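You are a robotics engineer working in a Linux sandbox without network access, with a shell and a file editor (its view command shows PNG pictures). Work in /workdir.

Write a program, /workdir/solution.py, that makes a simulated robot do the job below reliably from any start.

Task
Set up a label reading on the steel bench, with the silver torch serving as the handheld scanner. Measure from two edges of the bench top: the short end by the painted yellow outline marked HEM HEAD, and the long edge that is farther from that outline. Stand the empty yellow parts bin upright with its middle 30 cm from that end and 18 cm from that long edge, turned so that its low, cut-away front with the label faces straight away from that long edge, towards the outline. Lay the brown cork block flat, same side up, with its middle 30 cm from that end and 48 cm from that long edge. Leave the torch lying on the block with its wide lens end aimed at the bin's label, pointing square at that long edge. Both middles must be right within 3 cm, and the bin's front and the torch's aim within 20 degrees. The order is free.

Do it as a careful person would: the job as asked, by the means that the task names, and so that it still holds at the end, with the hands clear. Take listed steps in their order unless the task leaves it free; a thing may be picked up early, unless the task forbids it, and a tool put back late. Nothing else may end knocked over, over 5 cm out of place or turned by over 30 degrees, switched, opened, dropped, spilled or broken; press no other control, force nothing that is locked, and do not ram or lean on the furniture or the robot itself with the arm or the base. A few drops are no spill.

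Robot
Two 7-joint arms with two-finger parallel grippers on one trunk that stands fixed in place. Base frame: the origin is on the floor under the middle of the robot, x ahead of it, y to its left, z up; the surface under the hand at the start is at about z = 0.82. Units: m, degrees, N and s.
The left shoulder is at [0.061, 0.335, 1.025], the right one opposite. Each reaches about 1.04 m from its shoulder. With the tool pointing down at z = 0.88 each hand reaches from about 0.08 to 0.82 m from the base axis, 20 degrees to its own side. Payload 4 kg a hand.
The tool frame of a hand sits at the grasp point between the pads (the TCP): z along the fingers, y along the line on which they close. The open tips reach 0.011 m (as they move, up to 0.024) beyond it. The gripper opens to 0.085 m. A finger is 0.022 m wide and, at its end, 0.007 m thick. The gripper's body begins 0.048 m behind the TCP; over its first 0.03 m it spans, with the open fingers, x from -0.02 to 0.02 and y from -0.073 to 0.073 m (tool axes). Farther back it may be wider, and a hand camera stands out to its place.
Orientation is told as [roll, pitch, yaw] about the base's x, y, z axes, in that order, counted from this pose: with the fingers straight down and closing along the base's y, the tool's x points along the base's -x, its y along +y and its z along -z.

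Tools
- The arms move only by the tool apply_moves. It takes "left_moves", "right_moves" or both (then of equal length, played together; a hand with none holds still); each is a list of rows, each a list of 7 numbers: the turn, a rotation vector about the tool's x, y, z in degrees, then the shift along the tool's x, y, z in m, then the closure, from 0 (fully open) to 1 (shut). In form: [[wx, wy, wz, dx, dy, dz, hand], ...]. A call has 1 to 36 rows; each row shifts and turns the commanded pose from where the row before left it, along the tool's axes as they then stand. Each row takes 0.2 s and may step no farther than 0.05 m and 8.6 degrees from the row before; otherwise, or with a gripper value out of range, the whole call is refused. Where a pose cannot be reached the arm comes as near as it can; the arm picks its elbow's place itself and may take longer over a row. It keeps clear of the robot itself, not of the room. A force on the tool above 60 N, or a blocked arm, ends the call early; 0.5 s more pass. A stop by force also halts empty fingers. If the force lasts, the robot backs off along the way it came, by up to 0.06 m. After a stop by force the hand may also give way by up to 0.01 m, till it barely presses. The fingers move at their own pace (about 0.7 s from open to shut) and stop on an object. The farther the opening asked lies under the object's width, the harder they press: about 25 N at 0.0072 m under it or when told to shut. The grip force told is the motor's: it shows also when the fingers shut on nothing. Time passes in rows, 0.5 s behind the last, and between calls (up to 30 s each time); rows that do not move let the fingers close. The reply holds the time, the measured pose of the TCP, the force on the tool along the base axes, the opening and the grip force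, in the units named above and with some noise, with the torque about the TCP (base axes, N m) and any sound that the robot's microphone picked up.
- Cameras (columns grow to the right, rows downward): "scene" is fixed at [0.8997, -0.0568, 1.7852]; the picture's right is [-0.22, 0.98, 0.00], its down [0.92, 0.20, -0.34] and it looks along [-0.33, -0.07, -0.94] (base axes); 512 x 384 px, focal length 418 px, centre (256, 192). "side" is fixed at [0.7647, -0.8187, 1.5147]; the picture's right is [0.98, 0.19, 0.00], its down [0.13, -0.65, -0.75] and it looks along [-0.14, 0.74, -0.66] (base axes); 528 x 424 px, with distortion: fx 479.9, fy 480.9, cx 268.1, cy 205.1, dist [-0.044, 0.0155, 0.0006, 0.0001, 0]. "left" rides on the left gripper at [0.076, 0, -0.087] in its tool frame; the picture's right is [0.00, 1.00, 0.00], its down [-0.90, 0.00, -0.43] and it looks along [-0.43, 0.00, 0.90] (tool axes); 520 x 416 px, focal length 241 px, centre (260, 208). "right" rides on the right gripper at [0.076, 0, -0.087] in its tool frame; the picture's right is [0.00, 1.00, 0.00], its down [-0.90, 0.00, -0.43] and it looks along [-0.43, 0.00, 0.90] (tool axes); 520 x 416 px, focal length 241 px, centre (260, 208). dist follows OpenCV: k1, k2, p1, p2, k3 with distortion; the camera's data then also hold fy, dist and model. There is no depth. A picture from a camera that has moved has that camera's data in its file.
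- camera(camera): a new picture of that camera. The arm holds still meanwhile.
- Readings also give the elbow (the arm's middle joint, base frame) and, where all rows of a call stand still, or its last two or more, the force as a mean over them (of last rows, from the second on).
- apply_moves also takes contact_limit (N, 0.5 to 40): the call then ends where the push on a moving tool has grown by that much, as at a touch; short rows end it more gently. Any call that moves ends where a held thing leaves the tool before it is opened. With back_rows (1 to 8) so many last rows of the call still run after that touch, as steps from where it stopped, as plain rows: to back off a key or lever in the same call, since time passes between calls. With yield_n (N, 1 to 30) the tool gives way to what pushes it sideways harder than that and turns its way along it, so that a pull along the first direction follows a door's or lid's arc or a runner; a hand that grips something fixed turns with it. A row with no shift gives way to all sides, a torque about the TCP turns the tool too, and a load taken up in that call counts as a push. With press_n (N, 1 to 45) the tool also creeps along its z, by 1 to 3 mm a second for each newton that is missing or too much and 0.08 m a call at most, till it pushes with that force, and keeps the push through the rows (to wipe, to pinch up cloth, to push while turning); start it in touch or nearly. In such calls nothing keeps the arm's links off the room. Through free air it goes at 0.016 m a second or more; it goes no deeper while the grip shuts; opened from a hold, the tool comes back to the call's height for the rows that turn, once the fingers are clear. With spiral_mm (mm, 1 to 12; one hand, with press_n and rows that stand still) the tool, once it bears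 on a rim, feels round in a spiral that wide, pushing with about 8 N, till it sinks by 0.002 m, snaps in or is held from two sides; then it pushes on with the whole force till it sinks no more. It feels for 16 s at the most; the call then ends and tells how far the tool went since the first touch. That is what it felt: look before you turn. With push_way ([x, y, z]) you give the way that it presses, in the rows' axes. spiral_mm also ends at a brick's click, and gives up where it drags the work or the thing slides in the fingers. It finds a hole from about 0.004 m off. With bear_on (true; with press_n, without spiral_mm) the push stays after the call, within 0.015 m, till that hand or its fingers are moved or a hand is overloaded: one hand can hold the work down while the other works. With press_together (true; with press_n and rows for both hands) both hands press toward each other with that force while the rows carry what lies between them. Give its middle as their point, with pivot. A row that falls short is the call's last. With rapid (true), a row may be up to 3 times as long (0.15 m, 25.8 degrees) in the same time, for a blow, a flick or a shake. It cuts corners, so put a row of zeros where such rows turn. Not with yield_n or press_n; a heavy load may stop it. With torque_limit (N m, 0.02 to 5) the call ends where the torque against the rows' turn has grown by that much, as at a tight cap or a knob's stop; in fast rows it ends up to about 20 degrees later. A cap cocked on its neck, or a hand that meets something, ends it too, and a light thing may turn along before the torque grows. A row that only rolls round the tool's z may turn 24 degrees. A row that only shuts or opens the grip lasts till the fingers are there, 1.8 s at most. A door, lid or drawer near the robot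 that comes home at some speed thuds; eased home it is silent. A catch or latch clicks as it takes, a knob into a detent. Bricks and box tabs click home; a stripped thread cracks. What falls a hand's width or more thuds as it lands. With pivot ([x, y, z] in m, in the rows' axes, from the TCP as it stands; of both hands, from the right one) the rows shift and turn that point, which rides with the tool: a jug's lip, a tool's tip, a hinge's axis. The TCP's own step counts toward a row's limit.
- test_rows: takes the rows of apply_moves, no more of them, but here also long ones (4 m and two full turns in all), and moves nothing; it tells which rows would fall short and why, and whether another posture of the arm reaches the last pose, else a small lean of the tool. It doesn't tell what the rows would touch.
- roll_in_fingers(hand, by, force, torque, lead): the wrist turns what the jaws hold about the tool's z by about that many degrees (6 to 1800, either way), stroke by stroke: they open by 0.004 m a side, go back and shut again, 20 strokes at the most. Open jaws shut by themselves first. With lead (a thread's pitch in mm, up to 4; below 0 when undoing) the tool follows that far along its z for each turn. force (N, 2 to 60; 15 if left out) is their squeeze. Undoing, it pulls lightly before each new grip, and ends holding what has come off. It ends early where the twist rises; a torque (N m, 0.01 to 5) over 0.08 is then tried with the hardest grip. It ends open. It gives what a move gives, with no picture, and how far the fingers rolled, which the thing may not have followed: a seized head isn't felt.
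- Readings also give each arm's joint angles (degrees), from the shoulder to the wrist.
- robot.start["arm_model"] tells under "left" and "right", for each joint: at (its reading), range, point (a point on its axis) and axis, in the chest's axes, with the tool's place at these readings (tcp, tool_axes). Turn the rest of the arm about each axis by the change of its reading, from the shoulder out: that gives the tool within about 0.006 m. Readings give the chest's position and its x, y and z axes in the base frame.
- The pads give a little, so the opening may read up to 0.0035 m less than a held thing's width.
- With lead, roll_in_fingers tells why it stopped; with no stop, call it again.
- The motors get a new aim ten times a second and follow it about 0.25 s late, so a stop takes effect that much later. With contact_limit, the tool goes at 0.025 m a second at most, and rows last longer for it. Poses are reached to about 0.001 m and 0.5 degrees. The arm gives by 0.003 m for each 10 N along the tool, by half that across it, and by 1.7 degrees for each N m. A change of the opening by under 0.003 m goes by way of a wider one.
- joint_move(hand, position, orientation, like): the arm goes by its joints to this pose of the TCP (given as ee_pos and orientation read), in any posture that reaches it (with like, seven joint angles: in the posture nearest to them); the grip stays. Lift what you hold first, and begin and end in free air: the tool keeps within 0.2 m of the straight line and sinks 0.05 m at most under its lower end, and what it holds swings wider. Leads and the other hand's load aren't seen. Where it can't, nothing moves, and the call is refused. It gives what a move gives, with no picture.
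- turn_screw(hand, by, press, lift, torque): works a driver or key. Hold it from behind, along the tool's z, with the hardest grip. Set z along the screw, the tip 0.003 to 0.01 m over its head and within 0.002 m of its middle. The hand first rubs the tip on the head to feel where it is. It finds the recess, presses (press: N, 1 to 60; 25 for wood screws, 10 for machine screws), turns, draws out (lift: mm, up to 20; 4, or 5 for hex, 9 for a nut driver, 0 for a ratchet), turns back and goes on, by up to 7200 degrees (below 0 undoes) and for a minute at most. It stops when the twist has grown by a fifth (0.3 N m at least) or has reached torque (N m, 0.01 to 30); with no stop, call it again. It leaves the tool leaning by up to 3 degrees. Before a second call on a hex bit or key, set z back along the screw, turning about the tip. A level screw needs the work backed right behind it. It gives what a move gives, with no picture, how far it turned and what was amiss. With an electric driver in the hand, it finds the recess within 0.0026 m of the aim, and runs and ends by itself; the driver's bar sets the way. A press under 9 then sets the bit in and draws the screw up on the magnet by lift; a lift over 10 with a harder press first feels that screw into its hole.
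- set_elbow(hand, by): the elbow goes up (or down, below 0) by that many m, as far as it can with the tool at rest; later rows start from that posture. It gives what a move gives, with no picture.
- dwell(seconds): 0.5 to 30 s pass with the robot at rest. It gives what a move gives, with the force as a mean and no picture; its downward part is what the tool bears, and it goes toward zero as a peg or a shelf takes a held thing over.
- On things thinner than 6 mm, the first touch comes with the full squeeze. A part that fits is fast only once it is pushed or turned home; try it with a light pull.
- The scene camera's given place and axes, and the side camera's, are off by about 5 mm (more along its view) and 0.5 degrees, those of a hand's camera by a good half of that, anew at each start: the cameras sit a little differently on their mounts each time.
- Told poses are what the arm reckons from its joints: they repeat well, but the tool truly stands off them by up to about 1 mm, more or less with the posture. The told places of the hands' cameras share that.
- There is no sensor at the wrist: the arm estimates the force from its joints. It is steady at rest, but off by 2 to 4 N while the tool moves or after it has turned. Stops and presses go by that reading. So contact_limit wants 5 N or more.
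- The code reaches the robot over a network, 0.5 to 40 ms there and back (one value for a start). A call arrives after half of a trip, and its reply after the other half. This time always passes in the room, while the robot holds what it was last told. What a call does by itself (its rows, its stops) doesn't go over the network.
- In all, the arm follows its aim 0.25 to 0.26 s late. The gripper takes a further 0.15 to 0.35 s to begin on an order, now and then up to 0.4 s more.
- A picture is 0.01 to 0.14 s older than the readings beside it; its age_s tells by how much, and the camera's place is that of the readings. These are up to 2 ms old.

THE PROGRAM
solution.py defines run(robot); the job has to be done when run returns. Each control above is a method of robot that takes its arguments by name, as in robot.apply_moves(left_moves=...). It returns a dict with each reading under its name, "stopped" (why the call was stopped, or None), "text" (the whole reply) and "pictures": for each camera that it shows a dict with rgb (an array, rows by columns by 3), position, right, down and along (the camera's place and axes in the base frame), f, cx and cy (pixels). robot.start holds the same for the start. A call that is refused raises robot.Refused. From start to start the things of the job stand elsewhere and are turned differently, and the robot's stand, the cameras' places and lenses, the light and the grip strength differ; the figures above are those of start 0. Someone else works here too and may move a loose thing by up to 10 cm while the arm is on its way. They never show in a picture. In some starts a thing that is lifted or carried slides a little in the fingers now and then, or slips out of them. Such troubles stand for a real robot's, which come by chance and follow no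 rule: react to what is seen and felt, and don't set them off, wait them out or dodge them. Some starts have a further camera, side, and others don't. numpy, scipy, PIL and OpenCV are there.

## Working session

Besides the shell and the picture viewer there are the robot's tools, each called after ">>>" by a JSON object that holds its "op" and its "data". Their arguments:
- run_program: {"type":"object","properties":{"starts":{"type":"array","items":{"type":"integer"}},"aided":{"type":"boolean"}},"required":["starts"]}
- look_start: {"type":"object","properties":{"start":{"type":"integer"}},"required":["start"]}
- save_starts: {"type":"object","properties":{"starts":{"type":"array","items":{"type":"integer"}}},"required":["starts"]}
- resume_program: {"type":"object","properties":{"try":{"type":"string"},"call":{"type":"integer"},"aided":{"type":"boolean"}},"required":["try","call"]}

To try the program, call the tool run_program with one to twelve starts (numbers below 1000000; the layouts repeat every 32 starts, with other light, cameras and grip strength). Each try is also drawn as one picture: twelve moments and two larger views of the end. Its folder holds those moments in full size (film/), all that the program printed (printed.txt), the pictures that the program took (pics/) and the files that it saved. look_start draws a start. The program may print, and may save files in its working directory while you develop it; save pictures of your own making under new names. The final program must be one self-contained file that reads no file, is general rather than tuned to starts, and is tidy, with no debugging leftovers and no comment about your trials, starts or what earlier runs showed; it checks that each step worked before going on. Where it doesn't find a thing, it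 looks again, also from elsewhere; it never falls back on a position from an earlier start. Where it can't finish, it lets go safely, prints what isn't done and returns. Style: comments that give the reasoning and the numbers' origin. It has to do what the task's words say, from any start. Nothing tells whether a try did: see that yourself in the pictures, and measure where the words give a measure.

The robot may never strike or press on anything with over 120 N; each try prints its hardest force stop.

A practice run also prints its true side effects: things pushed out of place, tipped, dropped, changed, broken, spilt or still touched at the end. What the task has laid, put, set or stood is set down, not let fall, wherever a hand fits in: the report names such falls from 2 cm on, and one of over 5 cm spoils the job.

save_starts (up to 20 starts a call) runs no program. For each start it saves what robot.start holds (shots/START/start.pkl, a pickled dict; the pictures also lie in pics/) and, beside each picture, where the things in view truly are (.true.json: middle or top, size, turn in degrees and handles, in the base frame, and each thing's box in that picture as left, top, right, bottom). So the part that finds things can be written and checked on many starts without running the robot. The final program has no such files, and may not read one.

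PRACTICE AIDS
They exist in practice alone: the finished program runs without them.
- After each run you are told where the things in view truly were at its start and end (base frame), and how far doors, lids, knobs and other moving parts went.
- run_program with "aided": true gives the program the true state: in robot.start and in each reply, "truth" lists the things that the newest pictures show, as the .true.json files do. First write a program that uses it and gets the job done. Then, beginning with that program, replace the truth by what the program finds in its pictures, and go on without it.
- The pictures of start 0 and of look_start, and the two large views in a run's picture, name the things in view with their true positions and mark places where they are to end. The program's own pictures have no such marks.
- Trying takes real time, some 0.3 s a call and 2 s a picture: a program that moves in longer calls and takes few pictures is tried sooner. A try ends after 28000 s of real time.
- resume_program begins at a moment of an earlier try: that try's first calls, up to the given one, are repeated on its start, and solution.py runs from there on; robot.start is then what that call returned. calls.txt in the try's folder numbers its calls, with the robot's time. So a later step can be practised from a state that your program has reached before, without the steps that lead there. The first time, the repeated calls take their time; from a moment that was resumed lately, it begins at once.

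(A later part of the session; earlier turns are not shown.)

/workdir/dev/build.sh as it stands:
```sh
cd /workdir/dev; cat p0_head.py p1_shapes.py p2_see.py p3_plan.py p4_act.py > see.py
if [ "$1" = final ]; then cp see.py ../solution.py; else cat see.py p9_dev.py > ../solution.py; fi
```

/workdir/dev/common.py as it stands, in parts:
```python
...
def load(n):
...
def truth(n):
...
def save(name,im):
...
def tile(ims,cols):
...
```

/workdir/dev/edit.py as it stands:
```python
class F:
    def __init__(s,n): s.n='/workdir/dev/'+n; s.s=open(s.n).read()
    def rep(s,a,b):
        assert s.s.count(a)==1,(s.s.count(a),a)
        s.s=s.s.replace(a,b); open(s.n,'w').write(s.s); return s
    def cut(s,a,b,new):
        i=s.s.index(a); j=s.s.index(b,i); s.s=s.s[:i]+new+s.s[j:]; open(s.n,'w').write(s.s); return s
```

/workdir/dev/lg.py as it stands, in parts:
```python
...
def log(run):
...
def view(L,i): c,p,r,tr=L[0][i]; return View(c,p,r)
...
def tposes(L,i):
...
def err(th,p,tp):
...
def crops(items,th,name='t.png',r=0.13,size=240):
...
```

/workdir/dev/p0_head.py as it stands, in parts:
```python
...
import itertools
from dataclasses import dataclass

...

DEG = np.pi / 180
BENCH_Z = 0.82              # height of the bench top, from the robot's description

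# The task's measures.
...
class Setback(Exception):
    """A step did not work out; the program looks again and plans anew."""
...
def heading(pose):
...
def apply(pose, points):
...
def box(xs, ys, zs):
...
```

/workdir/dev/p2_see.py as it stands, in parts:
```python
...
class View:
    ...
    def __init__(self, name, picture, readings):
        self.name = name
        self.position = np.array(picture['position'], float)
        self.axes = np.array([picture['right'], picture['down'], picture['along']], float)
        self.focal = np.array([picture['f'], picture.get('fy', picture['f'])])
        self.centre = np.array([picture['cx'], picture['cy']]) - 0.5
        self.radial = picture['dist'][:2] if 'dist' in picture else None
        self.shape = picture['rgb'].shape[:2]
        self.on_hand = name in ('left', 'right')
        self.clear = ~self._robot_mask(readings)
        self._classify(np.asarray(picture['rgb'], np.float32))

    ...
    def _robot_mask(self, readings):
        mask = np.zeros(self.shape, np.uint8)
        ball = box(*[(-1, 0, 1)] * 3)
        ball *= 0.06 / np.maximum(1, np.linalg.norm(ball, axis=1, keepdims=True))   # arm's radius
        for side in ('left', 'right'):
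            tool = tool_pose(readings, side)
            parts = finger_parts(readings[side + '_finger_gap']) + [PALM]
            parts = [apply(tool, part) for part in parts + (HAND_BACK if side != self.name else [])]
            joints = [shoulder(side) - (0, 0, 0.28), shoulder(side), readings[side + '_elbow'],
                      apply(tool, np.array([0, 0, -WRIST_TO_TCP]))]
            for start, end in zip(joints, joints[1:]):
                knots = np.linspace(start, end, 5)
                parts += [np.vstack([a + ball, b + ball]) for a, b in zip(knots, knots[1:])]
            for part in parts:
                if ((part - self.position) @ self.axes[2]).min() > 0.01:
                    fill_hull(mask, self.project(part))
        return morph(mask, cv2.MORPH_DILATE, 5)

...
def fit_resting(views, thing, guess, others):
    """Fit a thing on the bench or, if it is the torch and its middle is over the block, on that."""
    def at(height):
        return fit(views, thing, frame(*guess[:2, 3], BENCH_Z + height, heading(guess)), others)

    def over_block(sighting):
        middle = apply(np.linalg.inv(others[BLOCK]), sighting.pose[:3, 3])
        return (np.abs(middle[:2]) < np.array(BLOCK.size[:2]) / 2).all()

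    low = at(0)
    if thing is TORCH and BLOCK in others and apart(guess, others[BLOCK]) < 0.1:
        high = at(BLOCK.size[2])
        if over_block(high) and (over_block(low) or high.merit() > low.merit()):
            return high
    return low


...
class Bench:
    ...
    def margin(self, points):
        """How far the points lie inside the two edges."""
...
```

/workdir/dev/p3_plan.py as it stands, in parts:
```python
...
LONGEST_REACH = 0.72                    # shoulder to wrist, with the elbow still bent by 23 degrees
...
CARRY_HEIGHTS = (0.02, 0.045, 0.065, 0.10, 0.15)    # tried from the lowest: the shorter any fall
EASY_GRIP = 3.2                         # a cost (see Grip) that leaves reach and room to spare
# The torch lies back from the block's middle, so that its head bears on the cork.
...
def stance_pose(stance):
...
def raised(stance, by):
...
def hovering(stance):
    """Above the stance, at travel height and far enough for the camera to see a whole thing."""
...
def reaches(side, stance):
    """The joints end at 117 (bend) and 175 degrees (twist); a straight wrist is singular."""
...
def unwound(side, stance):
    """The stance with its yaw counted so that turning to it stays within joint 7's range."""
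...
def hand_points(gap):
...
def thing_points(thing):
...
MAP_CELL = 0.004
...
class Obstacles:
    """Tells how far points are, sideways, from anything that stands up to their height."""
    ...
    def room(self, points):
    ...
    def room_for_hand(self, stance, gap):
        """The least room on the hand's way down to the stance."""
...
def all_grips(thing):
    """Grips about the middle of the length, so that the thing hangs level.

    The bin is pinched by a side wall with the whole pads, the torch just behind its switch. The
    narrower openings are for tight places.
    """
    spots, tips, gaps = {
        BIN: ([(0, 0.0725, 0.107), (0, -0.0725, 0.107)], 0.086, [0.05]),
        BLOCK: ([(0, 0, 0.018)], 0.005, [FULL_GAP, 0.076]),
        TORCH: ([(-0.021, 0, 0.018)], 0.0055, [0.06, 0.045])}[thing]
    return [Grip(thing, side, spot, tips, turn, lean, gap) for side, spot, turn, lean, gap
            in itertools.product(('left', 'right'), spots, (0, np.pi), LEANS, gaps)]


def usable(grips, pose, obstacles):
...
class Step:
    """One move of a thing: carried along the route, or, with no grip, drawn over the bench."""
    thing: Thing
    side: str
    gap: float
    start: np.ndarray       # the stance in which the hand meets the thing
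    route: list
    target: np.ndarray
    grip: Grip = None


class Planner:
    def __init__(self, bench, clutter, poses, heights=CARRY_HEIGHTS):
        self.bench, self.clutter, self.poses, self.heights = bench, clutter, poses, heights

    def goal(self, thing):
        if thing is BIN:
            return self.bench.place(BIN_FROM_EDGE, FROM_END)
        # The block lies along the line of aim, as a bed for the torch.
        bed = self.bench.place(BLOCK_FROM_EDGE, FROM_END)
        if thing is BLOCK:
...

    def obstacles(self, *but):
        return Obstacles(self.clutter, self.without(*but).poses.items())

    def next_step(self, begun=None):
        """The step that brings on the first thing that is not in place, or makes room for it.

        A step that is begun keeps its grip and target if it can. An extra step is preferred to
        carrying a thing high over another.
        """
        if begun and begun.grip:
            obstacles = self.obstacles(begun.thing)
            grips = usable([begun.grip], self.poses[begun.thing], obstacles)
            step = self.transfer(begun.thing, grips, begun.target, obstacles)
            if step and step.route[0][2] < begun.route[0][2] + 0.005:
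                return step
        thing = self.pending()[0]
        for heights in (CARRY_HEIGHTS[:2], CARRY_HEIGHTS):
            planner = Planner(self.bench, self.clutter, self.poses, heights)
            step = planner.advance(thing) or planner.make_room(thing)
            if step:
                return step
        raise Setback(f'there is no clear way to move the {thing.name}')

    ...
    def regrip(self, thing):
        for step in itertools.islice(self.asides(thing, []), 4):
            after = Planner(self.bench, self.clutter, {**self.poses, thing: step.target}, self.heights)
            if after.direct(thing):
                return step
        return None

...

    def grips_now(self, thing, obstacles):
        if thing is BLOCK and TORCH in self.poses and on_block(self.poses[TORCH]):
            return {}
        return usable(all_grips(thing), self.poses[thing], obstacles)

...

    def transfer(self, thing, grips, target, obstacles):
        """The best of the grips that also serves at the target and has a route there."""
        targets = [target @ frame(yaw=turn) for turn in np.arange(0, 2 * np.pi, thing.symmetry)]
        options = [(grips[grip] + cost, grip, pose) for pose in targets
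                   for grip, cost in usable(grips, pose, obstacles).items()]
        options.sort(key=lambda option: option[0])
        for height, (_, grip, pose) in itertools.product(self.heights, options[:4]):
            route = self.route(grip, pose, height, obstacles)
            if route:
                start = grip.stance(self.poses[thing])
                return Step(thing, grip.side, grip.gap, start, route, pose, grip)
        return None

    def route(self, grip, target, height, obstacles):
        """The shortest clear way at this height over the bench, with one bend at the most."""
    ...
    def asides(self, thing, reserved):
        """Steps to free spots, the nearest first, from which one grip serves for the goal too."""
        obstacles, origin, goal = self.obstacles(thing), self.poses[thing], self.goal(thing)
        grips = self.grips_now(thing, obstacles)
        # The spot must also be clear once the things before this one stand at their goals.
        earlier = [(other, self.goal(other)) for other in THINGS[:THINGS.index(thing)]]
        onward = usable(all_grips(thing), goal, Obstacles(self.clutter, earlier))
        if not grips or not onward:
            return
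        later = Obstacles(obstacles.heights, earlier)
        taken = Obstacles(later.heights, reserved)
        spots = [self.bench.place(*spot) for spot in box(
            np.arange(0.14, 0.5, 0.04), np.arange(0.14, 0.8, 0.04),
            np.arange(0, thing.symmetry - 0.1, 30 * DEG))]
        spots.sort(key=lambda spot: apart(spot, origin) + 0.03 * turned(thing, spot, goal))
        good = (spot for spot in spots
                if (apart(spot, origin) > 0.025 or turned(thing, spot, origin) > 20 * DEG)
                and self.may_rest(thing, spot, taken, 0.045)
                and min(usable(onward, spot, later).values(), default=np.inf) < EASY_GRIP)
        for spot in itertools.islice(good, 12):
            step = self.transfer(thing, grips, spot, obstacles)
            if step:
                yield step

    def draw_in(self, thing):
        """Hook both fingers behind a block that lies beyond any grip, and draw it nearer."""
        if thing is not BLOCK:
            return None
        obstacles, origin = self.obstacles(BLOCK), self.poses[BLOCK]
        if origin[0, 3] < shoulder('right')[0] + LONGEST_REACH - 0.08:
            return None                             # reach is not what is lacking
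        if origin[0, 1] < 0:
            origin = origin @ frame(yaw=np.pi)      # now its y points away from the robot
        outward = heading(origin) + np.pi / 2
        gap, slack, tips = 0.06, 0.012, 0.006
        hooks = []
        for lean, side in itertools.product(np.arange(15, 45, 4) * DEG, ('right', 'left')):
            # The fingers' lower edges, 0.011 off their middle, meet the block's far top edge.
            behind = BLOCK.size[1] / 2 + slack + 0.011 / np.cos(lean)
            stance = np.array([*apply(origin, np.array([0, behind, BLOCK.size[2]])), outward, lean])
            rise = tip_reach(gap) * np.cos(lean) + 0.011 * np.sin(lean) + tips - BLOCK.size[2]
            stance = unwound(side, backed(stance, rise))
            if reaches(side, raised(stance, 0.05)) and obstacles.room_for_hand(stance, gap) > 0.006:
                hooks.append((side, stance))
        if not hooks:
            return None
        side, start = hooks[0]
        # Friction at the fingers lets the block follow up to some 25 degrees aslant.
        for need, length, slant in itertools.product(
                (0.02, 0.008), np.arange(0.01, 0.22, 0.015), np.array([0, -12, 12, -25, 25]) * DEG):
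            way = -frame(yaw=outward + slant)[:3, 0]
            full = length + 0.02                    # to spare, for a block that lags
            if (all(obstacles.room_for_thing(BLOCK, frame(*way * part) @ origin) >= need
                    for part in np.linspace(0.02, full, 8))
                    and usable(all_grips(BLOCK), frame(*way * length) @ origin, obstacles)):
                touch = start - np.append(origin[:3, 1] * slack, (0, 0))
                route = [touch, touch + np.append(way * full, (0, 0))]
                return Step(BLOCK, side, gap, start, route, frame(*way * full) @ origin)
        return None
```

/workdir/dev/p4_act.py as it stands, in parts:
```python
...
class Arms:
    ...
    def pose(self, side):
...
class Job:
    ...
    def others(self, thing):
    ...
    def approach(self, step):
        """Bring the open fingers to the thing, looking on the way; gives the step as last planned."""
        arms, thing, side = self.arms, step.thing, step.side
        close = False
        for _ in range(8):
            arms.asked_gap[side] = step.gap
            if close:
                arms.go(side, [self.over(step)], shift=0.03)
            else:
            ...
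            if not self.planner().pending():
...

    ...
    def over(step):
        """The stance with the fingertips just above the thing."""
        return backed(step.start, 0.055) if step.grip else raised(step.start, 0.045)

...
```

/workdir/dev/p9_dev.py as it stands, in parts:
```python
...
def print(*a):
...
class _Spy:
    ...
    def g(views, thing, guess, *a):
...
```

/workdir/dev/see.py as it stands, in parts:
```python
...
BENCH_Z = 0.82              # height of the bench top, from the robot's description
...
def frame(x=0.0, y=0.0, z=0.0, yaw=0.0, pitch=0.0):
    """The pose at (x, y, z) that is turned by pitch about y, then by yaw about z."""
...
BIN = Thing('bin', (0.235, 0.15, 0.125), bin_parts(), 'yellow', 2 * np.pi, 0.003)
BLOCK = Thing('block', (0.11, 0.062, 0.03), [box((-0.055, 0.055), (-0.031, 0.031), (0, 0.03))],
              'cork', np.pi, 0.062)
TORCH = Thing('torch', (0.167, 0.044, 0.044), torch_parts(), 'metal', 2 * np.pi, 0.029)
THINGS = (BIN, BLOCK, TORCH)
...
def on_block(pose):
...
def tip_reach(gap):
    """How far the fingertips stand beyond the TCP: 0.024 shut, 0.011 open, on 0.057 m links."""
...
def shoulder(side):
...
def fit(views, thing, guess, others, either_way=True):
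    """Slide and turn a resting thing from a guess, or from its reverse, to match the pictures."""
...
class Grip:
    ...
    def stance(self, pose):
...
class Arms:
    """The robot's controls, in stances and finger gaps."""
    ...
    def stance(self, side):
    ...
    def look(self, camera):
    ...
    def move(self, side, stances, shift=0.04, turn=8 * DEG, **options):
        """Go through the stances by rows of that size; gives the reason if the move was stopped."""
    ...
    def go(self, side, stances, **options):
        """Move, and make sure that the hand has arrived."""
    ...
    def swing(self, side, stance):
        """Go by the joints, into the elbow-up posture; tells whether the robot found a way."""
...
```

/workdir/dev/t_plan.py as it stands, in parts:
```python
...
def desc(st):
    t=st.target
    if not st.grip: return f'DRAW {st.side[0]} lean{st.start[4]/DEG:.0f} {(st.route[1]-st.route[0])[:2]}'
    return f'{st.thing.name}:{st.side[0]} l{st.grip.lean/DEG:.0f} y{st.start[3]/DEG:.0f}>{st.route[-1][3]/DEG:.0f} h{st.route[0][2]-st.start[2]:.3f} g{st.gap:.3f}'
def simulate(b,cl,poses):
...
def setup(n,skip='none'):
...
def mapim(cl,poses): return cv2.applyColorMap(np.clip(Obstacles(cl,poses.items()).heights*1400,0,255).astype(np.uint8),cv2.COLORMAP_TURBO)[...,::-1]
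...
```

```bash
cd /workdir/dev; export OMP_NUM_THREADS=1 OPENBLAS_NUM_THREADS=1; python3 sh.py 006_start9 1 | cut -c1-120; python3 -c "
from lg import *
L=log('006_start9')
crops([(L,46),(L,47),(L,48),(L,49),(L,50)],TORCH)
for i in (46,47,48,49,50):
    T=tposes(L,i); v=view(L,i); g=fit([v],TORCH,frame(*T[TORCH][:2,3],0.85,np.pi),{}); print(i,err(TORCH,g.pose,T[TORCH]),round(g.match,2))
"
```

```text
1 STEP torch left  lean0 yaw-44 h0.020 to (0.439 -0.159 y180.0) bench (0.299 0.341 y0.0)
  mv t28.0 a l n16 [0.4654 -0.1057 1.019] F [-5.7 -1.9 1.4] g 0.0605 0.0 
pic4 left bin[0.641 0.178 0.882]y50.0t0 block[0.632 -0.06 0.835]y-90.0t0 torch[0.451 -0.084 0.842]y135.0t0
  fit_resting torch (0.450 -0.090 y135.9) -> (0.452 -0.082 y135.9) m0.90 s153
  mv t29.5 a l n4 [0.4678 -0.0951 0.9052] F [-7.0 -2.9 1.1] g 0.0605 0.0 
pic5 left torch[0.399 -0.139 0.841]y137.0t66
  fit_resting torch (0.452 -0.082 y135.9) -> (0.400 -0.135 y141.4) m0.66 s104
  mv t31.2 a l n5 [0.4675 -0.0953 1.02] F [-4.9 -3.0 -0.5] g 0.0605 0.0 
  mv t32.5 a l n2 [0.4169 -0.1489 1.0203] F [-4.9 -3.0 -0.4] g 0.0605 0.1 
pic6 left torch[0.39 -0.15 0.837]y139.0t108
  fit_resting torch (0.400 -0.135 y141.4) -> (0.392 -0.145 y140.7) m0.85 s158
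  mv t34.0 a l n4 [0.4073 -0.1583 0.9047] F [-6.9 -3.5 2.1] g 0.0605 0.0 
  fit_resting torch (0.392 -0.145 y140.7) -> (0.393 -0.147 y142.1) m0.87 s196
  mv t37.4 a l n13 [0.409 -0.1602 0.8486] F [1.7 2.5 0.8] g 0.0605 0.1 
  mv t38.7 a l n1 [0.409 -0.1603 0.8489] F [1.8 0.9 0.7] g 0.0297 32.6 
  mv t39.8 a l n3 [0.4099 -0.1604 0.8688] F [2.6 1.9 -1.9] g 0.0297 32.3 
  mv t42.0 a l n8 [0.4596 -0.1591 0.8696] F [0.7 2.1 -1.1] g 0.0297 32.5 
pic8 left torch[0.438 -0.162 0.858]y177.0t108
  fit_held torch (0.439 -0.159 0.840 y179.7 p0.1) -> (0.437 -0.159 0.846 y179.7 p-5.9) m0.64 s96
  mv t42.9 a l n1 [0.4616 -0.1597 0.8695] F [1.1 3.3 -2.6] g 0.0297 32.7 
  mv t47.0 a l n17 [0.4615 -0.1599 0.8492] F [-0.2 -1.5 0.4] g 0.0297 32.8 stopped in row 17 (left hand): the force on t
  mv t48.3 a l n1 [0.4615 -0.1599 0.8492] F [-1.8 -0.2 2.5] g 0.0597 0.1 
  mv t50.2 a l n7 [0.4617 -0.1582 1.0195] F [0.3 -1.9 -0.5] g 0.0597 0.1 
pic9 left torch[0.44 -0.163 0.837]y177.0t108
  fit_resting torch (0.439 -0.159 y180.0) -> (0.438 -0.157 y179.3) m0.89 s171
  mv t55.0 a l n17 [0.4589 0.4988 1.1592] F [2.6 -1.4 0.2] g 0.0853 0.1 
  FIND bin (0.644 0.168 y-39.5) m0.90 nv4
  FIND block (0.634 -0.067 y92.1) m0.82 nv4
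  FIND torch (0.439 -0.168 y180.0) m0.86 nv4
46 torch    0    5  21 a   4 0.88
47 torch   16   -8  21 a-180 0.73
48 torch   -4    7  21 a   3 0.66
49 torch    1   -7  21 a   9 0.66
50 torch   -8   56  21 a  -8 0.4
```

View /workdir/dev/t.png

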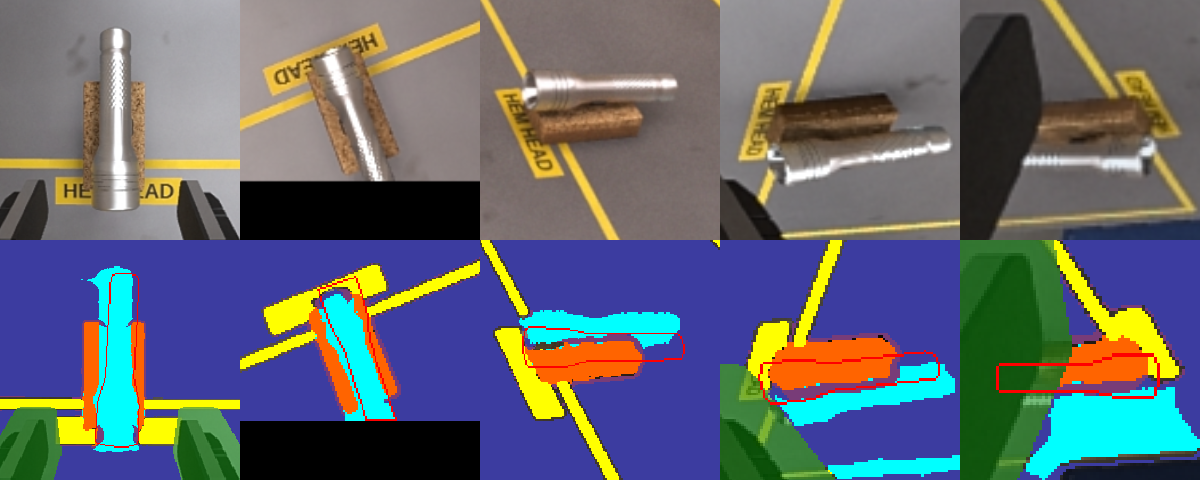

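```bash
cd /workdir/dev; for s in 9 29 31; do echo == $s; grep -B1 fit_held ../runs/006_start$s/dev.txt | grep -v '^--' | sed 's/s bin[^ ]* [^ ]* [^ ]* //' | cut -c1-130; done | head -40; python3 sh.py 006_start29 6 | grep -v FIND | cut -c1-130; python3 sh.py 006_start29 9 | grep -v FIND| cut -c1-130 | tail -12;  python3 sh.py 006_start31 4 | grep -v FIND| cut -c1-130 | tail -12; python3 -c "
from common import *
print([(k,t['centre'],t['size']) for k,t in truth(0).items() if t['foot_top_z'][1]>0.9])"
```

```text
== 9
  pic8 left block[0.632, -0.06, 0.835]y-90.0t0 torch[0.438, -0.162, 0.858]y177.0t108
  fit_held torch (0.439 -0.159 0.840 y179.7 p0.1) -> (0.437 -0.159 0.846 y179.7 p-5.9) m0.64 s96
  pic16 right block[0.644, -0.118, 0.835]y-150.0t0 torch[0.44, -0.163, 0.837]y177.0t108
  fit_held block (0.638 -0.120 0.841 y29.9 p-0.1) -> (0.646 -0.116 0.819 y29.9 p3.9) m0.89 s207
  pic31 right block[0.753, 0.041, 0.835]y-180.0t0 torch[0.44, -0.163, 0.837]y177.0t108
  fit_held block (0.778 0.041 0.840 y0.4 p-0.0) -> (0.751 0.041 0.823 y0.4 p10.0) m0.68 s167
  pic45 left block[0.781, 0.04, 0.835]y180.0t0 torch[0.796, 0.034, 0.882]y177.0t108
  fit_held torch (0.795 0.037 0.865 y180.0 p0.1) -> (0.795 0.037 0.864 y180.0 p1.1) m0.60 s131
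== 29
  pic20 right block[0.827, -0.004, 0.854]y180.0t1 torch[0.613, -0.151, 0.842]y-3.0t0
  fit_held block (0.827 -0.004 0.840 y179.3 p-0.2) -> (0.828 -0.004 0.836 y179.3 p3.8) m0.86 s279
  pic53 right block[0.827, -0.005, 0.835]y-180.0t0 torch[0.603, -0.202, 0.864]y148.0t0
  fit_held torch (0.605 -0.203 0.841 y149.6 p-0.2) -> (0.615 -0.208 0.832 y149.6 p-4.2) m0.82 s238
  pic67 left block[0.827, -0.005, 0.835]y-180.0t0 torch[0.843, -0.001, 0.879]y-179.0t174
  fit_held torch (0.839 -0.002 0.865 y179.6 p0.1) -> (0.839 -0.002 0.865 y179.6 p0.1) m0.54 s118
== 31
  pic13 left block[0.599, -0.201, 0.835]y-90.0t0 torch[0.427, -0.192, 0.863]y-180.0t0
  fit_held torch (0.428 -0.191 0.839 y-179.8 p0.1) -> (0.424 -0.191 0.845 y-179.8 p0.1) m0.75 s189
  pic21 left block[0.741, 0.049, 0.835]y-2.0t0 torch[0.43, -0.192, 0.842]y180.0t0
  fit_held block (0.727 0.050 0.840 y-179.8 p-0.2) -> (0.744 0.050 0.816 y-179.8 p4.8) m0.92 s292
  pic35 left block[0.725, 0.049, 0.835]y-2.0t0 torch[0.739, 0.05, 0.884]y-177.0t71
  fit_held torch (0.739 0.048 0.865 y179.9 p0.0) -> (0.739 0.048 0.868 y179.9 p0.0) m0.65 s139
6 STEP torch right  lean0 yaw-3 h0.020 to (0.605 -0.203 y149.5)
  mv t147.5 a r n13 [0.5917 -0.147 1.0212] F [-2.5 0.2 1.2] g 0.0605 0.1 
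pic38 right bin[0.526 0.037 0.882]y120.0t0 block[0.827 -0.005 0.835]y-180.0t0 torch[0.613 -0.151 0.842]y-3.0t0
  fit_resting torch (0.614 -0.148 y-2.7) -> (0.612 -0.149 y-1.4) m0.97 s206
  mv t149.7 a r n4 [0.5915 -0.1491 0.904] F [-2.2 -1.0 2.4] g 0.0605 0.2 
  fit_resting torch (0.612 -0.149 y-1.4) -> (0.612 -0.149 y-2.7) m0.92 s323
  mv t153.1 a r n13 [0.5916 -0.147 0.8487] F [-0.7 0.8 0.7] g 0.0605 0.0 
  mv t154.4 a r n1 [0.5917 -0.1473 0.8488] F [-0.9 0.4 0.6] g 0.0305 40.8 
  mv t155.6 a r n3 [0.591 -0.1487 0.8694] F [0.5 1.0 -3.7] g 0.0305 40.8 
  mv t158.1 a r n26 [0.6032 -0.1674 0.876] F [1.2 0.4 -1.0] g 0.0 31.4 stopped in row 10 (right hand): the held thing left the too
  mv t159.4 a r n1 [0.6033 -0.1669 0.876] F [1.8 0.3 -1.8] g 0.0595 0.1 
Looking again: the right hand was stopped: stopped in row 10 (right hand): the held thing left the tool; the commanded pose is now
  mv t161.2 a r n6 [0.6015 -0.1687 1.02] F [0.9 0.0 -1.5] g 0.0595 0.1 
  mv t165.5 a r n19 [0.46 -0.5496 1.1591] F [0.9 1.4 -1.2] g 0.0853 0.1 
pic40 scene torch[0.614 -0.15 0.842]y19.0t0
  fit_resting torch (0.615 -0.150 y20.0) -> (0.611 -0.151 y21.4) m0.92 s53
  mv t236.8 a l n5 [0.5657 -0.1827 0.9071] F [0.8 0.0 0.0] g 0.06 0.1 
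  fit_resting torch (0.594 -0.196 y149.5) -> (0.591 -0.194 y148.8) m0.91 s254
  mv t240.6 a l n15 [0.6011 -0.1992 0.8506] F [1.6 -1.2 -0.3] g 0.06 0.0 
  mv t241.9 a l n1 [0.6009 -0.1995 0.8508] F [0.6 0.1 1.4] g 0.03 40.6 
  mv t243.4 a l n5 [0.6009 -0.1994 0.8965] F [2.2 0.8 -3.3] g 0.03 41.0 
  mv t246.8 a l n20 [0.7815 -0.1221 0.896] F [0.3 -1.6 -1.3] g 0.0 33.3 stopped in row 15 (left hand): the held thing left the too
  mv t248.3 a l n1 [0.7797 -0.1241 0.8953] F [-0.9 -2.7 0.2] g 0.0595 0.1 
Looking again: the left hand was stopped: stopped in row 15 (left hand): the held thing left the tool; the commanded pose is now t
  mv t250.2 a l n7 [0.6873 -0.1093 1.0191] F [1.3 -0.7 -1.4] g 0.0595 0.1 
  mv t254.9 a l n17 [0.4619 0.4992 1.1595] F [2.8 -2.4 -0.1] g 0.0853 0.0 
pic61 scene torch[0.765 -0.134 0.835]y155.0t174
  fit_resting torch (0.760 -0.135 y160.0) -> (0.758 -0.134 y156.6) m0.82 s38
  mv t124.5 a l n13 [0.4488 -0.1899 0.8511] F [-0.6 -1.6 0.7] g 0.06 0.0 
  mv t126.3 a l n1 [0.4488 -0.1902 0.8518] F [-0.4 -0.6 -0.2] g 0.03 25.0 
  mv t128.0 a l n5 [0.4475 -0.191 0.8969] F [-0.8 1.3 0.7] g 0.0172 2.0 
  mv t129.0 a l n33 [0.4473 -0.1911 0.8952] F [1.1 -0.1 0.7] g 0.0 20.2 stopped in row 3 (left hand): the held thing left the tool
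  mv t130.5 a l n1 [0.4474 -0.1912 0.8955] F [0.3 0.0 0.3] g 0.0596 0.0 
Looking again: the fingers do not hold the torch as they should.
  mv t132.3 a l n6 [0.4067 -0.1907 1.0201] F [0.5 0.3 -0.3] g 0.0596 0.1 
  mv t137.2 a l n18 [0.4603 0.4978 1.1618] F [-1.2 -0.2 -0.6] g 0.0852 0.0 
pic29 scene torch[0.441 -0.168 0.84]y177.0t72
  fit_resting torch (0.615 -0.680 y90.0) -> (0.606 -0.724 y107.8) m0.49 s6
  fit_resting torch (0.435 -0.170 y170.0) -> (0.437 -0.175 y175.5) m0.84 s51
  fit_resting torch (0.945 0.260 y100.0) -> (0.965 0.234 y-52.6) m0.44 s1
[('parts bin', [0.778, 0.001, 0.882], [0.15, 0.235, 0.125])]
```

```bash
cd /workdir/dev; export OMP_NUM_THREADS=1 OPENBLAS_NUM_THREADS=1; cat > e.py <<'E'
from edit import F
f=F('p2_see.py')
f.rep('''    """Fit a thing on the bench or, if it is the torch and its middle is over the block, on that."""''','''    """Fit a thing on the bench or, if it is the torch and its barrel is over the block, on that."""''')
f.rep('''        middle = apply(np.linalg.inv(others[BLOCK]), sighting.pose[:3, 3])
        return (np.abs(middle[:2]) < np.array(BLOCK.size[:2]) / 2).all()
''','''        barrel = apply(np.linalg.inv(others[BLOCK]) @ sighting.pose, box((-0.05, -0.025, 0), [0], [0]))
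        return (np.abs(barrel[:, :2]) < np.array(BLOCK.size[:2]) / 2).all(axis=1).any()
''')
f=F('p3_plan.py')
f.s=f.s[:f.s.index("    def draw_in(self, thing):")]+'''    def draw_in(self, thing):
        """Draw a thing nearer if reach is what it lacks for a grip."""
        far = self.poses[thing][0, 3] > shoulder('right')[0] + LONGEST_REACH - 0.08
        return self.shove(thing, thing) if far else None

    def shove(self, thing, wanted):
        """Slide a low thing over the bench, as little as gives the wanted thing a grip."""
        if thing is BIN or self.stacked(thing) or self.grips_now(wanted):
            return None
        obstacles, origin = self.obstacles(thing), self.poses[thing]
        touches = [touch(thing, origin, face, obstacles) for face in range(4)]
        # It may slide along what it already lies against, but not into anything.
        slim = thing_points(thing) * (1 - 0.01 / np.array(thing.size))
        # Friction at the fingers lets the thing follow up to some 25 degrees aslant.
        for need, length, slant, step in itertools.product(
                (0.025, MAP_CELL), np.arange(0.01, 0.26, 0.015),
                np.array([0, -12, 12, -25, 25]) * DEG, filter(None, touches)):
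            way = apply(frame(yaw=slant), (step.route[0] - step.start)[:3] / SHOVE_SLACK)
            full = length + 0.02                    # to spare, for a thing that lags
            end, target = step.route[0] + (*way * full, 0, 0), frame(*way * full) @ origin
            parts = np.linspace(0.02, full, 8)
            if (reaches(step.side, end) and self.bench.margin(target[:3, 3]) > 0.08
                    and all(obstacles.room(apply(origin, slim) + way * part) >= need for part in parts)
                    and all(obstacles.room_for_hand(step.route[0] + (*way * part, 0, 0), step.gap)
                            for part in parts)
                    and self.after(thing, frame(*way * length) @ origin).grips_now(wanted)):
                return replace(step, route=[step.route[0], end], target=target)
        return None
'''
f.rep("class Planner:\n",'''def touch(thing, pose, face, obstacles):
    """A step that sets the edges of both fingers against one of a thing's four sides, if any can.

    The fingers either hook over the thing from behind, to draw it, or point at it, to push it.
    """
    outward = frame(*pose[:3, 3], heading(pose) + face * np.pi / 2)
    depth, width = thing.size[face % 2], thing.size[1 - face % 2]
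    gap = round(float(np.clip(width - 0.04, 0, 0.06)), 3)
    for lean, turn, side in itertools.product(np.arange(3, 52, 4) * DEG, (0, np.pi), SIDES):
        points = apply(stance_pose([0, 0, 0, turn, lean]), hand_points(gap))
        height = 0.006 - points[:, 2].min()
        nearest = points[points[:, 2] + height < thing.size[2] + 0.005, 0].min()
        start, contact = [unwound(side, np.array([
            *apply(outward, np.array([depth / 2 + slack - nearest, 0, height])),
            heading(outward) + turn, lean])) for slack in (SHOVE_SLACK, 0)]
        if (nearest > -0.05 and all(reaches(side, raised(start, by)) for by in (0, 0.06))
                and reaches(side, hovering(start)) and obstacles.room_for_hand(start, gap) > 0.006):
            return Step(thing, side, gap, start, [contact], pose)
    return None


class Planner:
''')
f.rep("EASY_GRIP = ","SHOVE_SLACK = 0.01                      # the fingers come down this far from a thing to be shoved\nEASY_GRIP = ")
f.rep("itertools.product(('left', 'right'), spots","itertools.product(SIDES, spots")
f.rep("or, with no grip, drawn over the bench","or, with no grip, shoved along it")
f.rep('''    def obstacles(self, *but):''','''    def after(self, thing, pose):
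        return Planner(self.bench, self.clutter, {**self.poses, thing: pose}, self.heights)

    def obstacles(self, *but):''')
f.rep('''            after = Planner(self.bench, self.clutter, {**self.poses, thing: step.target}, self.heights)
            if after.direct(thing):''','''            if self.after(thing, step.target).direct(thing):''')
f.rep('''        raise Setback(f'there is no clear way''','''        # What is left is a thing that lies too close to another for the fingers to get in.
        for wanted, shoved in itertools.product((TORCH, BLOCK), repeat=2):
            step = self.shove(shoved, wanted)
            if step:
                return step
        raise Setback(f'there is no clear way''')
f.cut("    def grips_now(self","    def transfer",'''    def stacked(self, thing):
        return thing is not BIN and TORCH in self.poses and on_block(self.poses[TORCH])

    def grips_now(self, thing):
        if thing is BLOCK and self.stacked(thing):
            return {}
        return usable(all_grips(thing), self.poses[thing], self.obstacles(thing))

    def direct(self, thing):
        return self.transfer(thing, self.grips_now(thing), self.goal(thing), self.obstacles(thing))

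''')
f.rep("grips = self.grips_now(thing, obstacles)","grips = self.grips_now(thing)")
f=F('p0_head.py'); f.rep("import dataclass","import dataclass, replace")
f.rep("DEG = np.pi / 180\n","DEG = np.pi / 180\nSIDES = ('left', 'right')\n")
f=F('p2_see.py'); f.rep("name in ('left', 'right')","name in SIDES").rep("side in ('left', 'right')","side in SIDES")
f=F('p4_act.py')
f.rep("raised(step.start, 0.045)","raised(step.start, 0.055)")
E
python3 e.py; sh build.sh; sed -i "s/return f'DRAW {st.side\[0\]}/return f'DRAW {st.thing.name} {st.side[0]}/; s/range(8)/range(12)/" t_plan.py
cat > fz.py <<'E'
from t_plan import *
# fuzz: mode near = torch dropped around the placed block; move = one thing moved up to 10 cm
mode=sys.argv[1]; seed=int(sys.argv[2]); N=int(sys.argv[3]); rng=np.random.default_rng(seed); S={}
def clear(th,p,cl,poses,b,room): 
    return Obstacles(cl,[(o,q) for o,q in poses.items() if o is not th]).room(apply(frame(z=.006)@p,thing_points(th)))>=room and b.margin(p[:3,3])>0.06
bad=[];lens=[];tt=time.time()
for k in range(N):
    n=int(rng.integers(32))
    if n not in S: S[n]=setup(n)
    b,cl,poses=S[n]; poses=dict(poses); P=Planner(b,cl,poses)
    if mode=='near':
        poses[BIN]=P.goal(BIN); poses[BLOCK]=P.goal(BLOCK); th=TORCH
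        while 1:
            p=poses[BLOCK]@frame(rng.uniform(-.12,.05),rng.uniform(-.1,.1),0,np.pi+rng.normal()*25*DEG)
            if clear(th,p,cl,poses,b,0.001): break
    else:
        th=THINGS[rng.integers(3)]
        for _ in range(12):
            st=Planner(b,cl,poses).next_step()
            if st.thing is th: break
            poses[st.thing]=st.target
        while 1:
            a=rng.uniform(0,7); r=rng.uniform(.04,.1); p=frame(r*np.cos(a),r*np.sin(a))@poses[th]@frame(yaw=rng.normal()*8*DEG)
            if clear(th,p,cl,poses,b,0.005): break
    poses[th]=p; out,ok=simulate(b,cl,poses); lens.append(len(out))
    if not ok:
        bad.append((n,poses)); rel=np.linalg.inv(poses[BLOCK])@p
        print(len(bad)-1,'L',n,th.name,p[:2,3],round(heading(p)/DEG),rel[:2,3] if mode=='near' else '',len(out),' | '.join(out[-3:])[:130],flush=True)
print('failed',len(bad),'of',N,np.bincount(lens),round(time.time()-tt),'s'); pickle.dump([(n,{t.name:p for t,p in q.items()}) for n,q in bad],open(f'bad_{mode}.pkl','wb'))
E
(timeout 560 python3 fz.py near 0 60 > a.txt & timeout 560 python3 fz.py move 0 100 > b.txt; wait; cat a.txt b.txt)
```

```text
0 L 26 torch [ 0.87 -0.14] -148 [ 0.04 -0.08] 12 block:r l31 y0>0 h0.020 g0.085 | block:r l31 y0>0 h0.020 g0.085 ASIDE[0.81 0.06] | block:r l31 y0>0 h0.020 g0.085
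1 L 7 torch [0.75 0.  ] -155 [-0.08  0.06] 12 bin:l l0 y-60>-0 h0.020 g0.050 | bin:l l0 y-0>-60 h0.020 g0.050 ASIDE[ 0.49 -0.06] | bin:l l0 y-60>-0 h0.020 g0.050
2 L 20 torch [0.84 0.11] 163 [0.01 0.06] 1 FAIL there is no clear way to move the torch
3 L 25 torch [0.82 0.07] 161 [0.05 0.07] 1 FAIL there is no clear way to move the torch
4 L 0 torch [ 0.85 -0.08] -166 [ 0.02 -0.07] 1 FAIL there is no clear way to move the torch
5 L 30 torch [0.83 0.07] 170 [0.05 0.07] 1 FAIL there is no clear way to move the torch
6 L 15 torch [0.78 0.  ] 179 [-0.05  0.05] 1 FAIL there is no clear way to move the torch
failed 7 of 60 [ 0 40 12  0  4  1  1  0  0  0  0  0  2] 147 s
0 L 14 block [ 0.76 -0.24] -82  1 FAIL there is no clear way to move the block
1 L 10 block [ 0.85 -0.09] -94  12 bin:r l0 y60>-0 h0.020 g0.050 | bin:r l0 y-0>60 h0.020 g0.050 | bin:r l0 y60>-0 h0.020 g0.050
2 L 0 torch [ 0.53 -0.39] 78  12 bin:r l0 y59>-1 h0.020 g0.050 | bin:r l0 y-1>59 h0.020 g0.050 | bin:r l0 y59>-1 h0.020 g0.050
failed 3 of 100 [ 0 11 30 21 24 12  0  0  0  0  0  0  2] 410 s
```

```bash
cd /workdir/dev; export OMP_NUM_THREADS=1 OPENBLAS_NUM_THREADS=1; cp bad_near.pkl bad_near0.pkl; cp bad_move.pkl bad_move0.pkl; cat > fb.py <<'E'
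from t_plan import *
BY={t.name:t for t in THINGS}
def cases(*fs):
    for f in fs:
        for n,q in pickle.load(open(f,'rb')):
            b,cl,_=setup(n); yield n,b,cl,{BY[k]:v for k,v in q.items()}
if __name__=='__main__':
    ims=[]
    for k,(n,b,cl,poses) in enumerate(cases(*sys.argv[1:])):
        ims.append(mapim(cl,poses)[40:240,50:300]); P=Planner(b,cl,poses); t=time.time()
        out,ok=simulate(b,cl,poses)
        print(k,n,ok,f'{time.time()-t:.0f}s',[len(P.grips_now(t)) for t in THINGS],' | '.join(o.split(' y')[0]+('' if 'DRAW' in o or 'FAIL' in o else ' h'+o.split(' h')[1][1:5])+(' A'+o.split('ASIDE')[1] if 'ASIDE' in o else '') for o in out[:6]),flush=True)
    save('t.png',tile(ims,5))
E
python3 fb.py bad_near0.pkl bad_move0.pkl
```

```text
0 26 False 8s [31, 8, 0] block:r l31 h.020 A[0.81 0.06] | block:r l31 h.020 | block:r l31 h.020 A[0.81 0.06] | block:r l31 h.020 | block:r l31 h.020 A[0.81 0.06] | block:r l31 h.020
1 7 False 22s [32, 0, 0] bin:l l0 h.020 A[ 0.49 -0.06] | bin:l l0 h.020 | bin:l l0 h.020 A[ 0.49 -0.06] | bin:l l0 h.020 | bin:l l0 h.020 A[ 0.49 -0.06] | bin:l l0 h.020
2 20 False 4s [32, 0, 0] FAIL there is no clear way to move the torch
3 25 False 7s [36, 0, 0] FAIL there is no clear way to move the torch
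4 0 False 5s [33, 0, 0] FAIL there is no clear way to move the torch
5 30 False 6s [36, 0, 0] FAIL there is no clear way to move the torch
6 15 False 4s [32, 0, 0] FAIL there is no clear way to move the torch
7 14 False 18s [38, 0, 14] FAIL there is no clear way to move the block
8 10 False 57s [32, 0, 34] bin:r l0 h.020 | bin:r l0 h.020 | bin:r l0 h.020 | bin:r l0 h.020 | bin:r l0 h.020 | bin:r l0 h.020
9 0 False 41s [33, 8, 32] bin:r l0 h.020 | bin:r l0 h.020 | bin:r l0 h.020 | bin:r l0 h.020 | bin:r l0 h.020 | bin:r l0 h.020
```

View /workdir/dev/t.png

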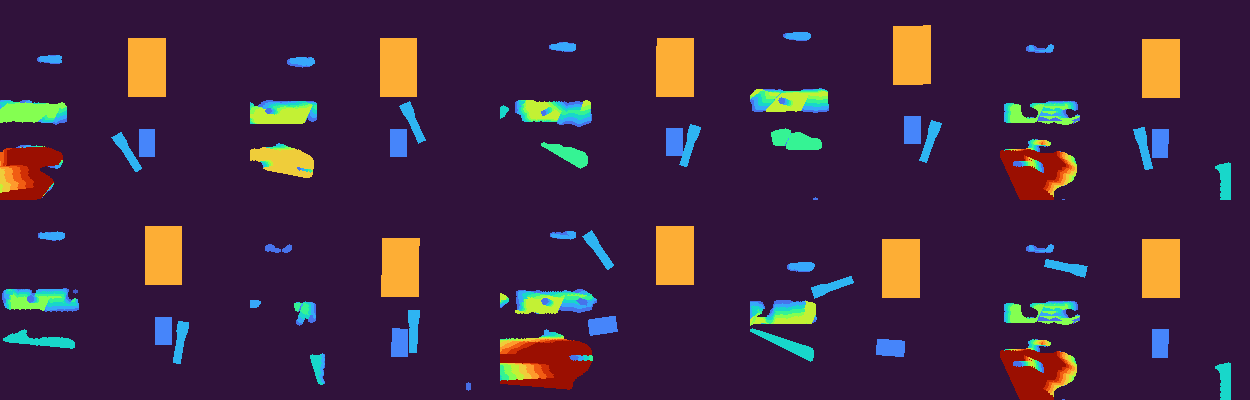

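```bash
cd /workdir/dev; export OMP_NUM_THREADS=1 OPENBLAS_NUM_THREADS=1; cat > t2.py <<'E'
from fb import *
for k,(n,b,cl,poses) in enumerate(cases('bad_near0.pkl','bad_move0.pkl')):
    if k>8: break
    P=Planner(b,cl,poses)
    for th in (TORCH,BLOCK):
        ob=P.obstacles(th); o=[]
        slim = thing_points(th) * (1 - 0.01 / np.array(th.size))
        for face in range(4):
            st=touch(th,poses[th],face,ob)
            if not st: o.append('-'); continue
            way=(st.route[0]-st.start)[:3]/SHOVE_SLACK
            ds=np.arange(0.02,.25,.02)
            o.append(f'{st.side[0]} l{st.start[4]/DEG:.0f} y{st.start[3]/DEG:.0f} w{np.arctan2(way[1],way[0])/DEG:.0f} '+''.join('R' if not reaches(st.side,st.route[0]+(*way*d,0,0)) else 'T' if ob.room(apply(poses[th],slim)+way*d)<.004 else 'H' if not ob.room_for_hand(st.route[0]+(*way*d,0,0),st.gap) else 'G' if P.after(th,frame(*way*d)@poses[th]).grips_now(TORCH) else 'b' if P.after(th,frame(*way*d)@poses[th]).grips_now(BLOCK) else '.' for d in ds))
        print(k,th.name,o)
E
python3 t2.py
```

```text
0 torch ['r l11 y32 w32 bRRRRRRRRRRR', '-', '-', '-']
0 block ['-', '-', 'r l11 y-0 w0 RRRRRRRRRRRR', '-']
1 torch ['-', '-', 'r l39 y25 w-155 .TTTRRRRRRRR', 'l l15 y-65 w-65 .TRRRRRRRRRR']
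1 block ['r l43 y-0 w180 ..TTTTTTTTTT', '-', '-', '-']
2 torch ['l l7 y-17 w-17 .RRRRRRRRRRR', '-', '-', '-']
2 block ['-', '-', 'l l15 y-0 w-0 .RRRRRRRRRRR', '-']
3 torch ['l l7 y-19 w-19 bRRRRRRRRRRR', '-', '-', '-']
3 block ['-', '-', 'l l11 y0 w0 .RRRRRRRRRRR', '-']
4 torch ['r l11 y14 w14 .RRRRRRRRRRR', '-', '-', '-']
4 block ['-', '-', 'r l15 y-0 w-1 RRRRRRRRRRRR', '-']
5 torch ['l l7 y-10 w-10 GRRRRRRRRRRR', '-', '-', '-']
5 block ['-', '-', 'l l11 y-0 w-0 .RRRRRRRRRRR', '-']
6 torch ['-', '-', '-', '-']
6 block ['-', '-', '-', '-']
7 torch ['-', 'r l3 y-55 w125 GGGGGGGGGGTT', 'r l3 y35 w-145 GGGGG.GGGGHG', 'r l3 y125 w-55 GGGGGGGTTTTT']
7 block ['-', 'r l15 y8 w-172 GGTTTTTTHTTT', 'l l47 y-82 w-82 RRRRRRRRRRRR', '-']
8 torch ['-', 'r l3 y19 w-161 GGGTTTTHGGGG', 'r l3 y-71 w-71 GGTTTTTTTTTT', 'r l3 y19 w19 GGGGGGG....R']
8 block ['-', 'r l43 y-4 w176 GGGGHHHHTTTT', '-', 'r l19 y-4 w-4 GRRRRRRRRRRR']
```

```bash
cd /workdir/dev; cat > probe.py <<'E'


def _run(robot):
    a = Arms(robot); s = 'right'
    a.swing(s, np.array([0.55, -0.27, 1.05, 0, 0]))
    def drag(x, y, top, yaw, lean, gap, d, press):
        a.asked_gap[s] = gap
        st = np.array([x, y, BENCH_Z + top, yaw * DEG, lean * DEG])
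        pts = apply(stance_pose([0, 0, 0, yaw * DEG, lean * DEG]), np.array([[-0.011 * np.sign(lean), 0, tip_reach(gap)]]))[0]
        st[:3] -= pts
        a.go(s, [raised(st, 0.06), raised(st, 0.012)], shift=0.03)
        a.look(s)
        a.move(s, [raised(st, -0.006)], shift=0.0015, contact_limit=6)
        cur = a.stance(s)
        a.move(s, [cur + (*d, 0, 0, 0)], shift=0.005, **(dict(press_n=press, push_way=list(map(float, -a.pose(s)[2, :3]))) if press else {}))
        a.move(s, [raised(a.stance(s), 0.06)], shift=0.02)
        a.look(s)
    drag(0.62, -0.247, 0.03, 0, 25, 0.03, (0.05, 0), 0)
    drag(0.645, -0.247, 0.03, 0, 25, 0.03, (0, 0.05), 6)
    h = 115 * DEG
    drag(0.497 - 0.03 * np.cos(h), -0.365 - 0.03 * np.sin(h), 0.032, -65, 20, 0.0, (0.03 * np.sin(h), -0.03 * np.cos(h)), 0)
E
cat see.py p9_dev.py probe.py > ../solution.py
```

```text
(no output)
```

>>> {"op": "run_program", "data": {"starts": [15], "aided": true}}

```text
start 15: the program ran to its end; ended at 34 s after 19 calls; force stops 0; side effects: none; picture: runs/007_start15/film.png
truly, at the start (base frame, m): parts bin middle [0.669, 0.074, 0.882], turned 50.0 degrees; sanding block middle [0.62, -0.247, 0.835], turned -90.0 degrees; torch middle [0.497, -0.365, 0.842], turned 115.0 degrees; cross screwdriver middle [0.45, -0.588, 0.835], turned -90.0 degrees
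truly, at the end (base frame, m): parts bin middle [0.669, 0.074, 0.882], turned 50.0 degrees; sanding block middle [0.628, -0.201, 0.835], turned -88.0 degrees; torch middle [0.497, -0.365, 0.842], turned 115.0 degrees; 58 mm bevelled hem roller middle [0.71, -0.43, 0.845], turned -90.0 degrees; 50 mm bevelled hem roller middle [0.71, -0.503, 0.845], turned -90.0 degrees; cross screwdriver middle [0.45, -0.588, 0.835], turned -90.0 degrees; roller rack middle [0.71, -0.54, 0.843], turned -90.0 degrees
```

```bash
cd /workdir/dev; sh build.sh; python3 sh.py 007_start15 0
```

```text
  mv t8.0 j r n0 [0.5499 -0.2702 1.0496] F [-2.3 -1.4 4.0] g 0.0851 0.0 
  mv t9.9 a r n7 [0.6207 -0.2472 0.8883] F [0.7 -1.1 4.0] g 0.0299 0.1 
pic0 right bin[0.669 0.074 0.882]y50.0t0 block[0.62 -0.247 0.835]y-90.0t0 torch[0.497 -0.365 0.842]y115.0t0
  mv t13.1 a r n13 [0.6203 -0.2476 0.8763] F [-1.1 -0.8 1.0] g 0.0299 0.1 stopped in row 13 (right hand): the force on the tool changed by as much as 
  mv t15.8 a r n11 [0.6695 -0.248 0.8763] F [2.2 1.6 -1.1] g 0.0299 0.1 
  mv t16.9 a r n3 [0.6699 -0.2479 0.9366] F [-0.7 0.0 -2.2] g 0.0299 0.1 
pic1 right block[0.627 -0.248 0.835]y-89.0t0
  mv t18.1 a r n3 [0.645 -0.2463 0.8875] F [-0.8 -0.5 -0.2] g 0.0299 0.2 
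  mv t21.2 a r n12 [0.6449 -0.2468 0.8763] F [-0.4 1.1 0.7] g 0.0299 0.0 stopped in row 12 (right hand): the force on the tool changed by as much as w
  mv t23.9 a r n11 [0.6462 -0.1986 0.8762] F [-0.8 -2.7 6.1] g 0.0299 0.6 
  mv t25.1 a r n3 [0.6447 -0.1978 0.9307] F [0.1 -0.8 -0.7] g 0.0299 0.0 
pic3 right block[0.628 -0.201 0.835]y-88.0t0
  mv t28.0 a r n11 [0.5106 -0.3945 0.8901] F [1.8 1.5 -0.1] g 0.0 19.8 
  mv t31.2 a r n12 [0.5107 -0.3938 0.8774] F [-2.1 0.5 0.1] g 0.0 19.4 stopped in row 12 (right hand): the force on the tool changed by as much as was
  mv t32.9 a r n6 [0.5382 -0.3808 0.8777] F [-0.8 0.6 -0.8] g 0.0 19.7 
  mv t34.0 a r n3 [0.5375 -0.3809 0.9374] F [-0.3 -1.6 -1.0] g 0.0 19.6 
```

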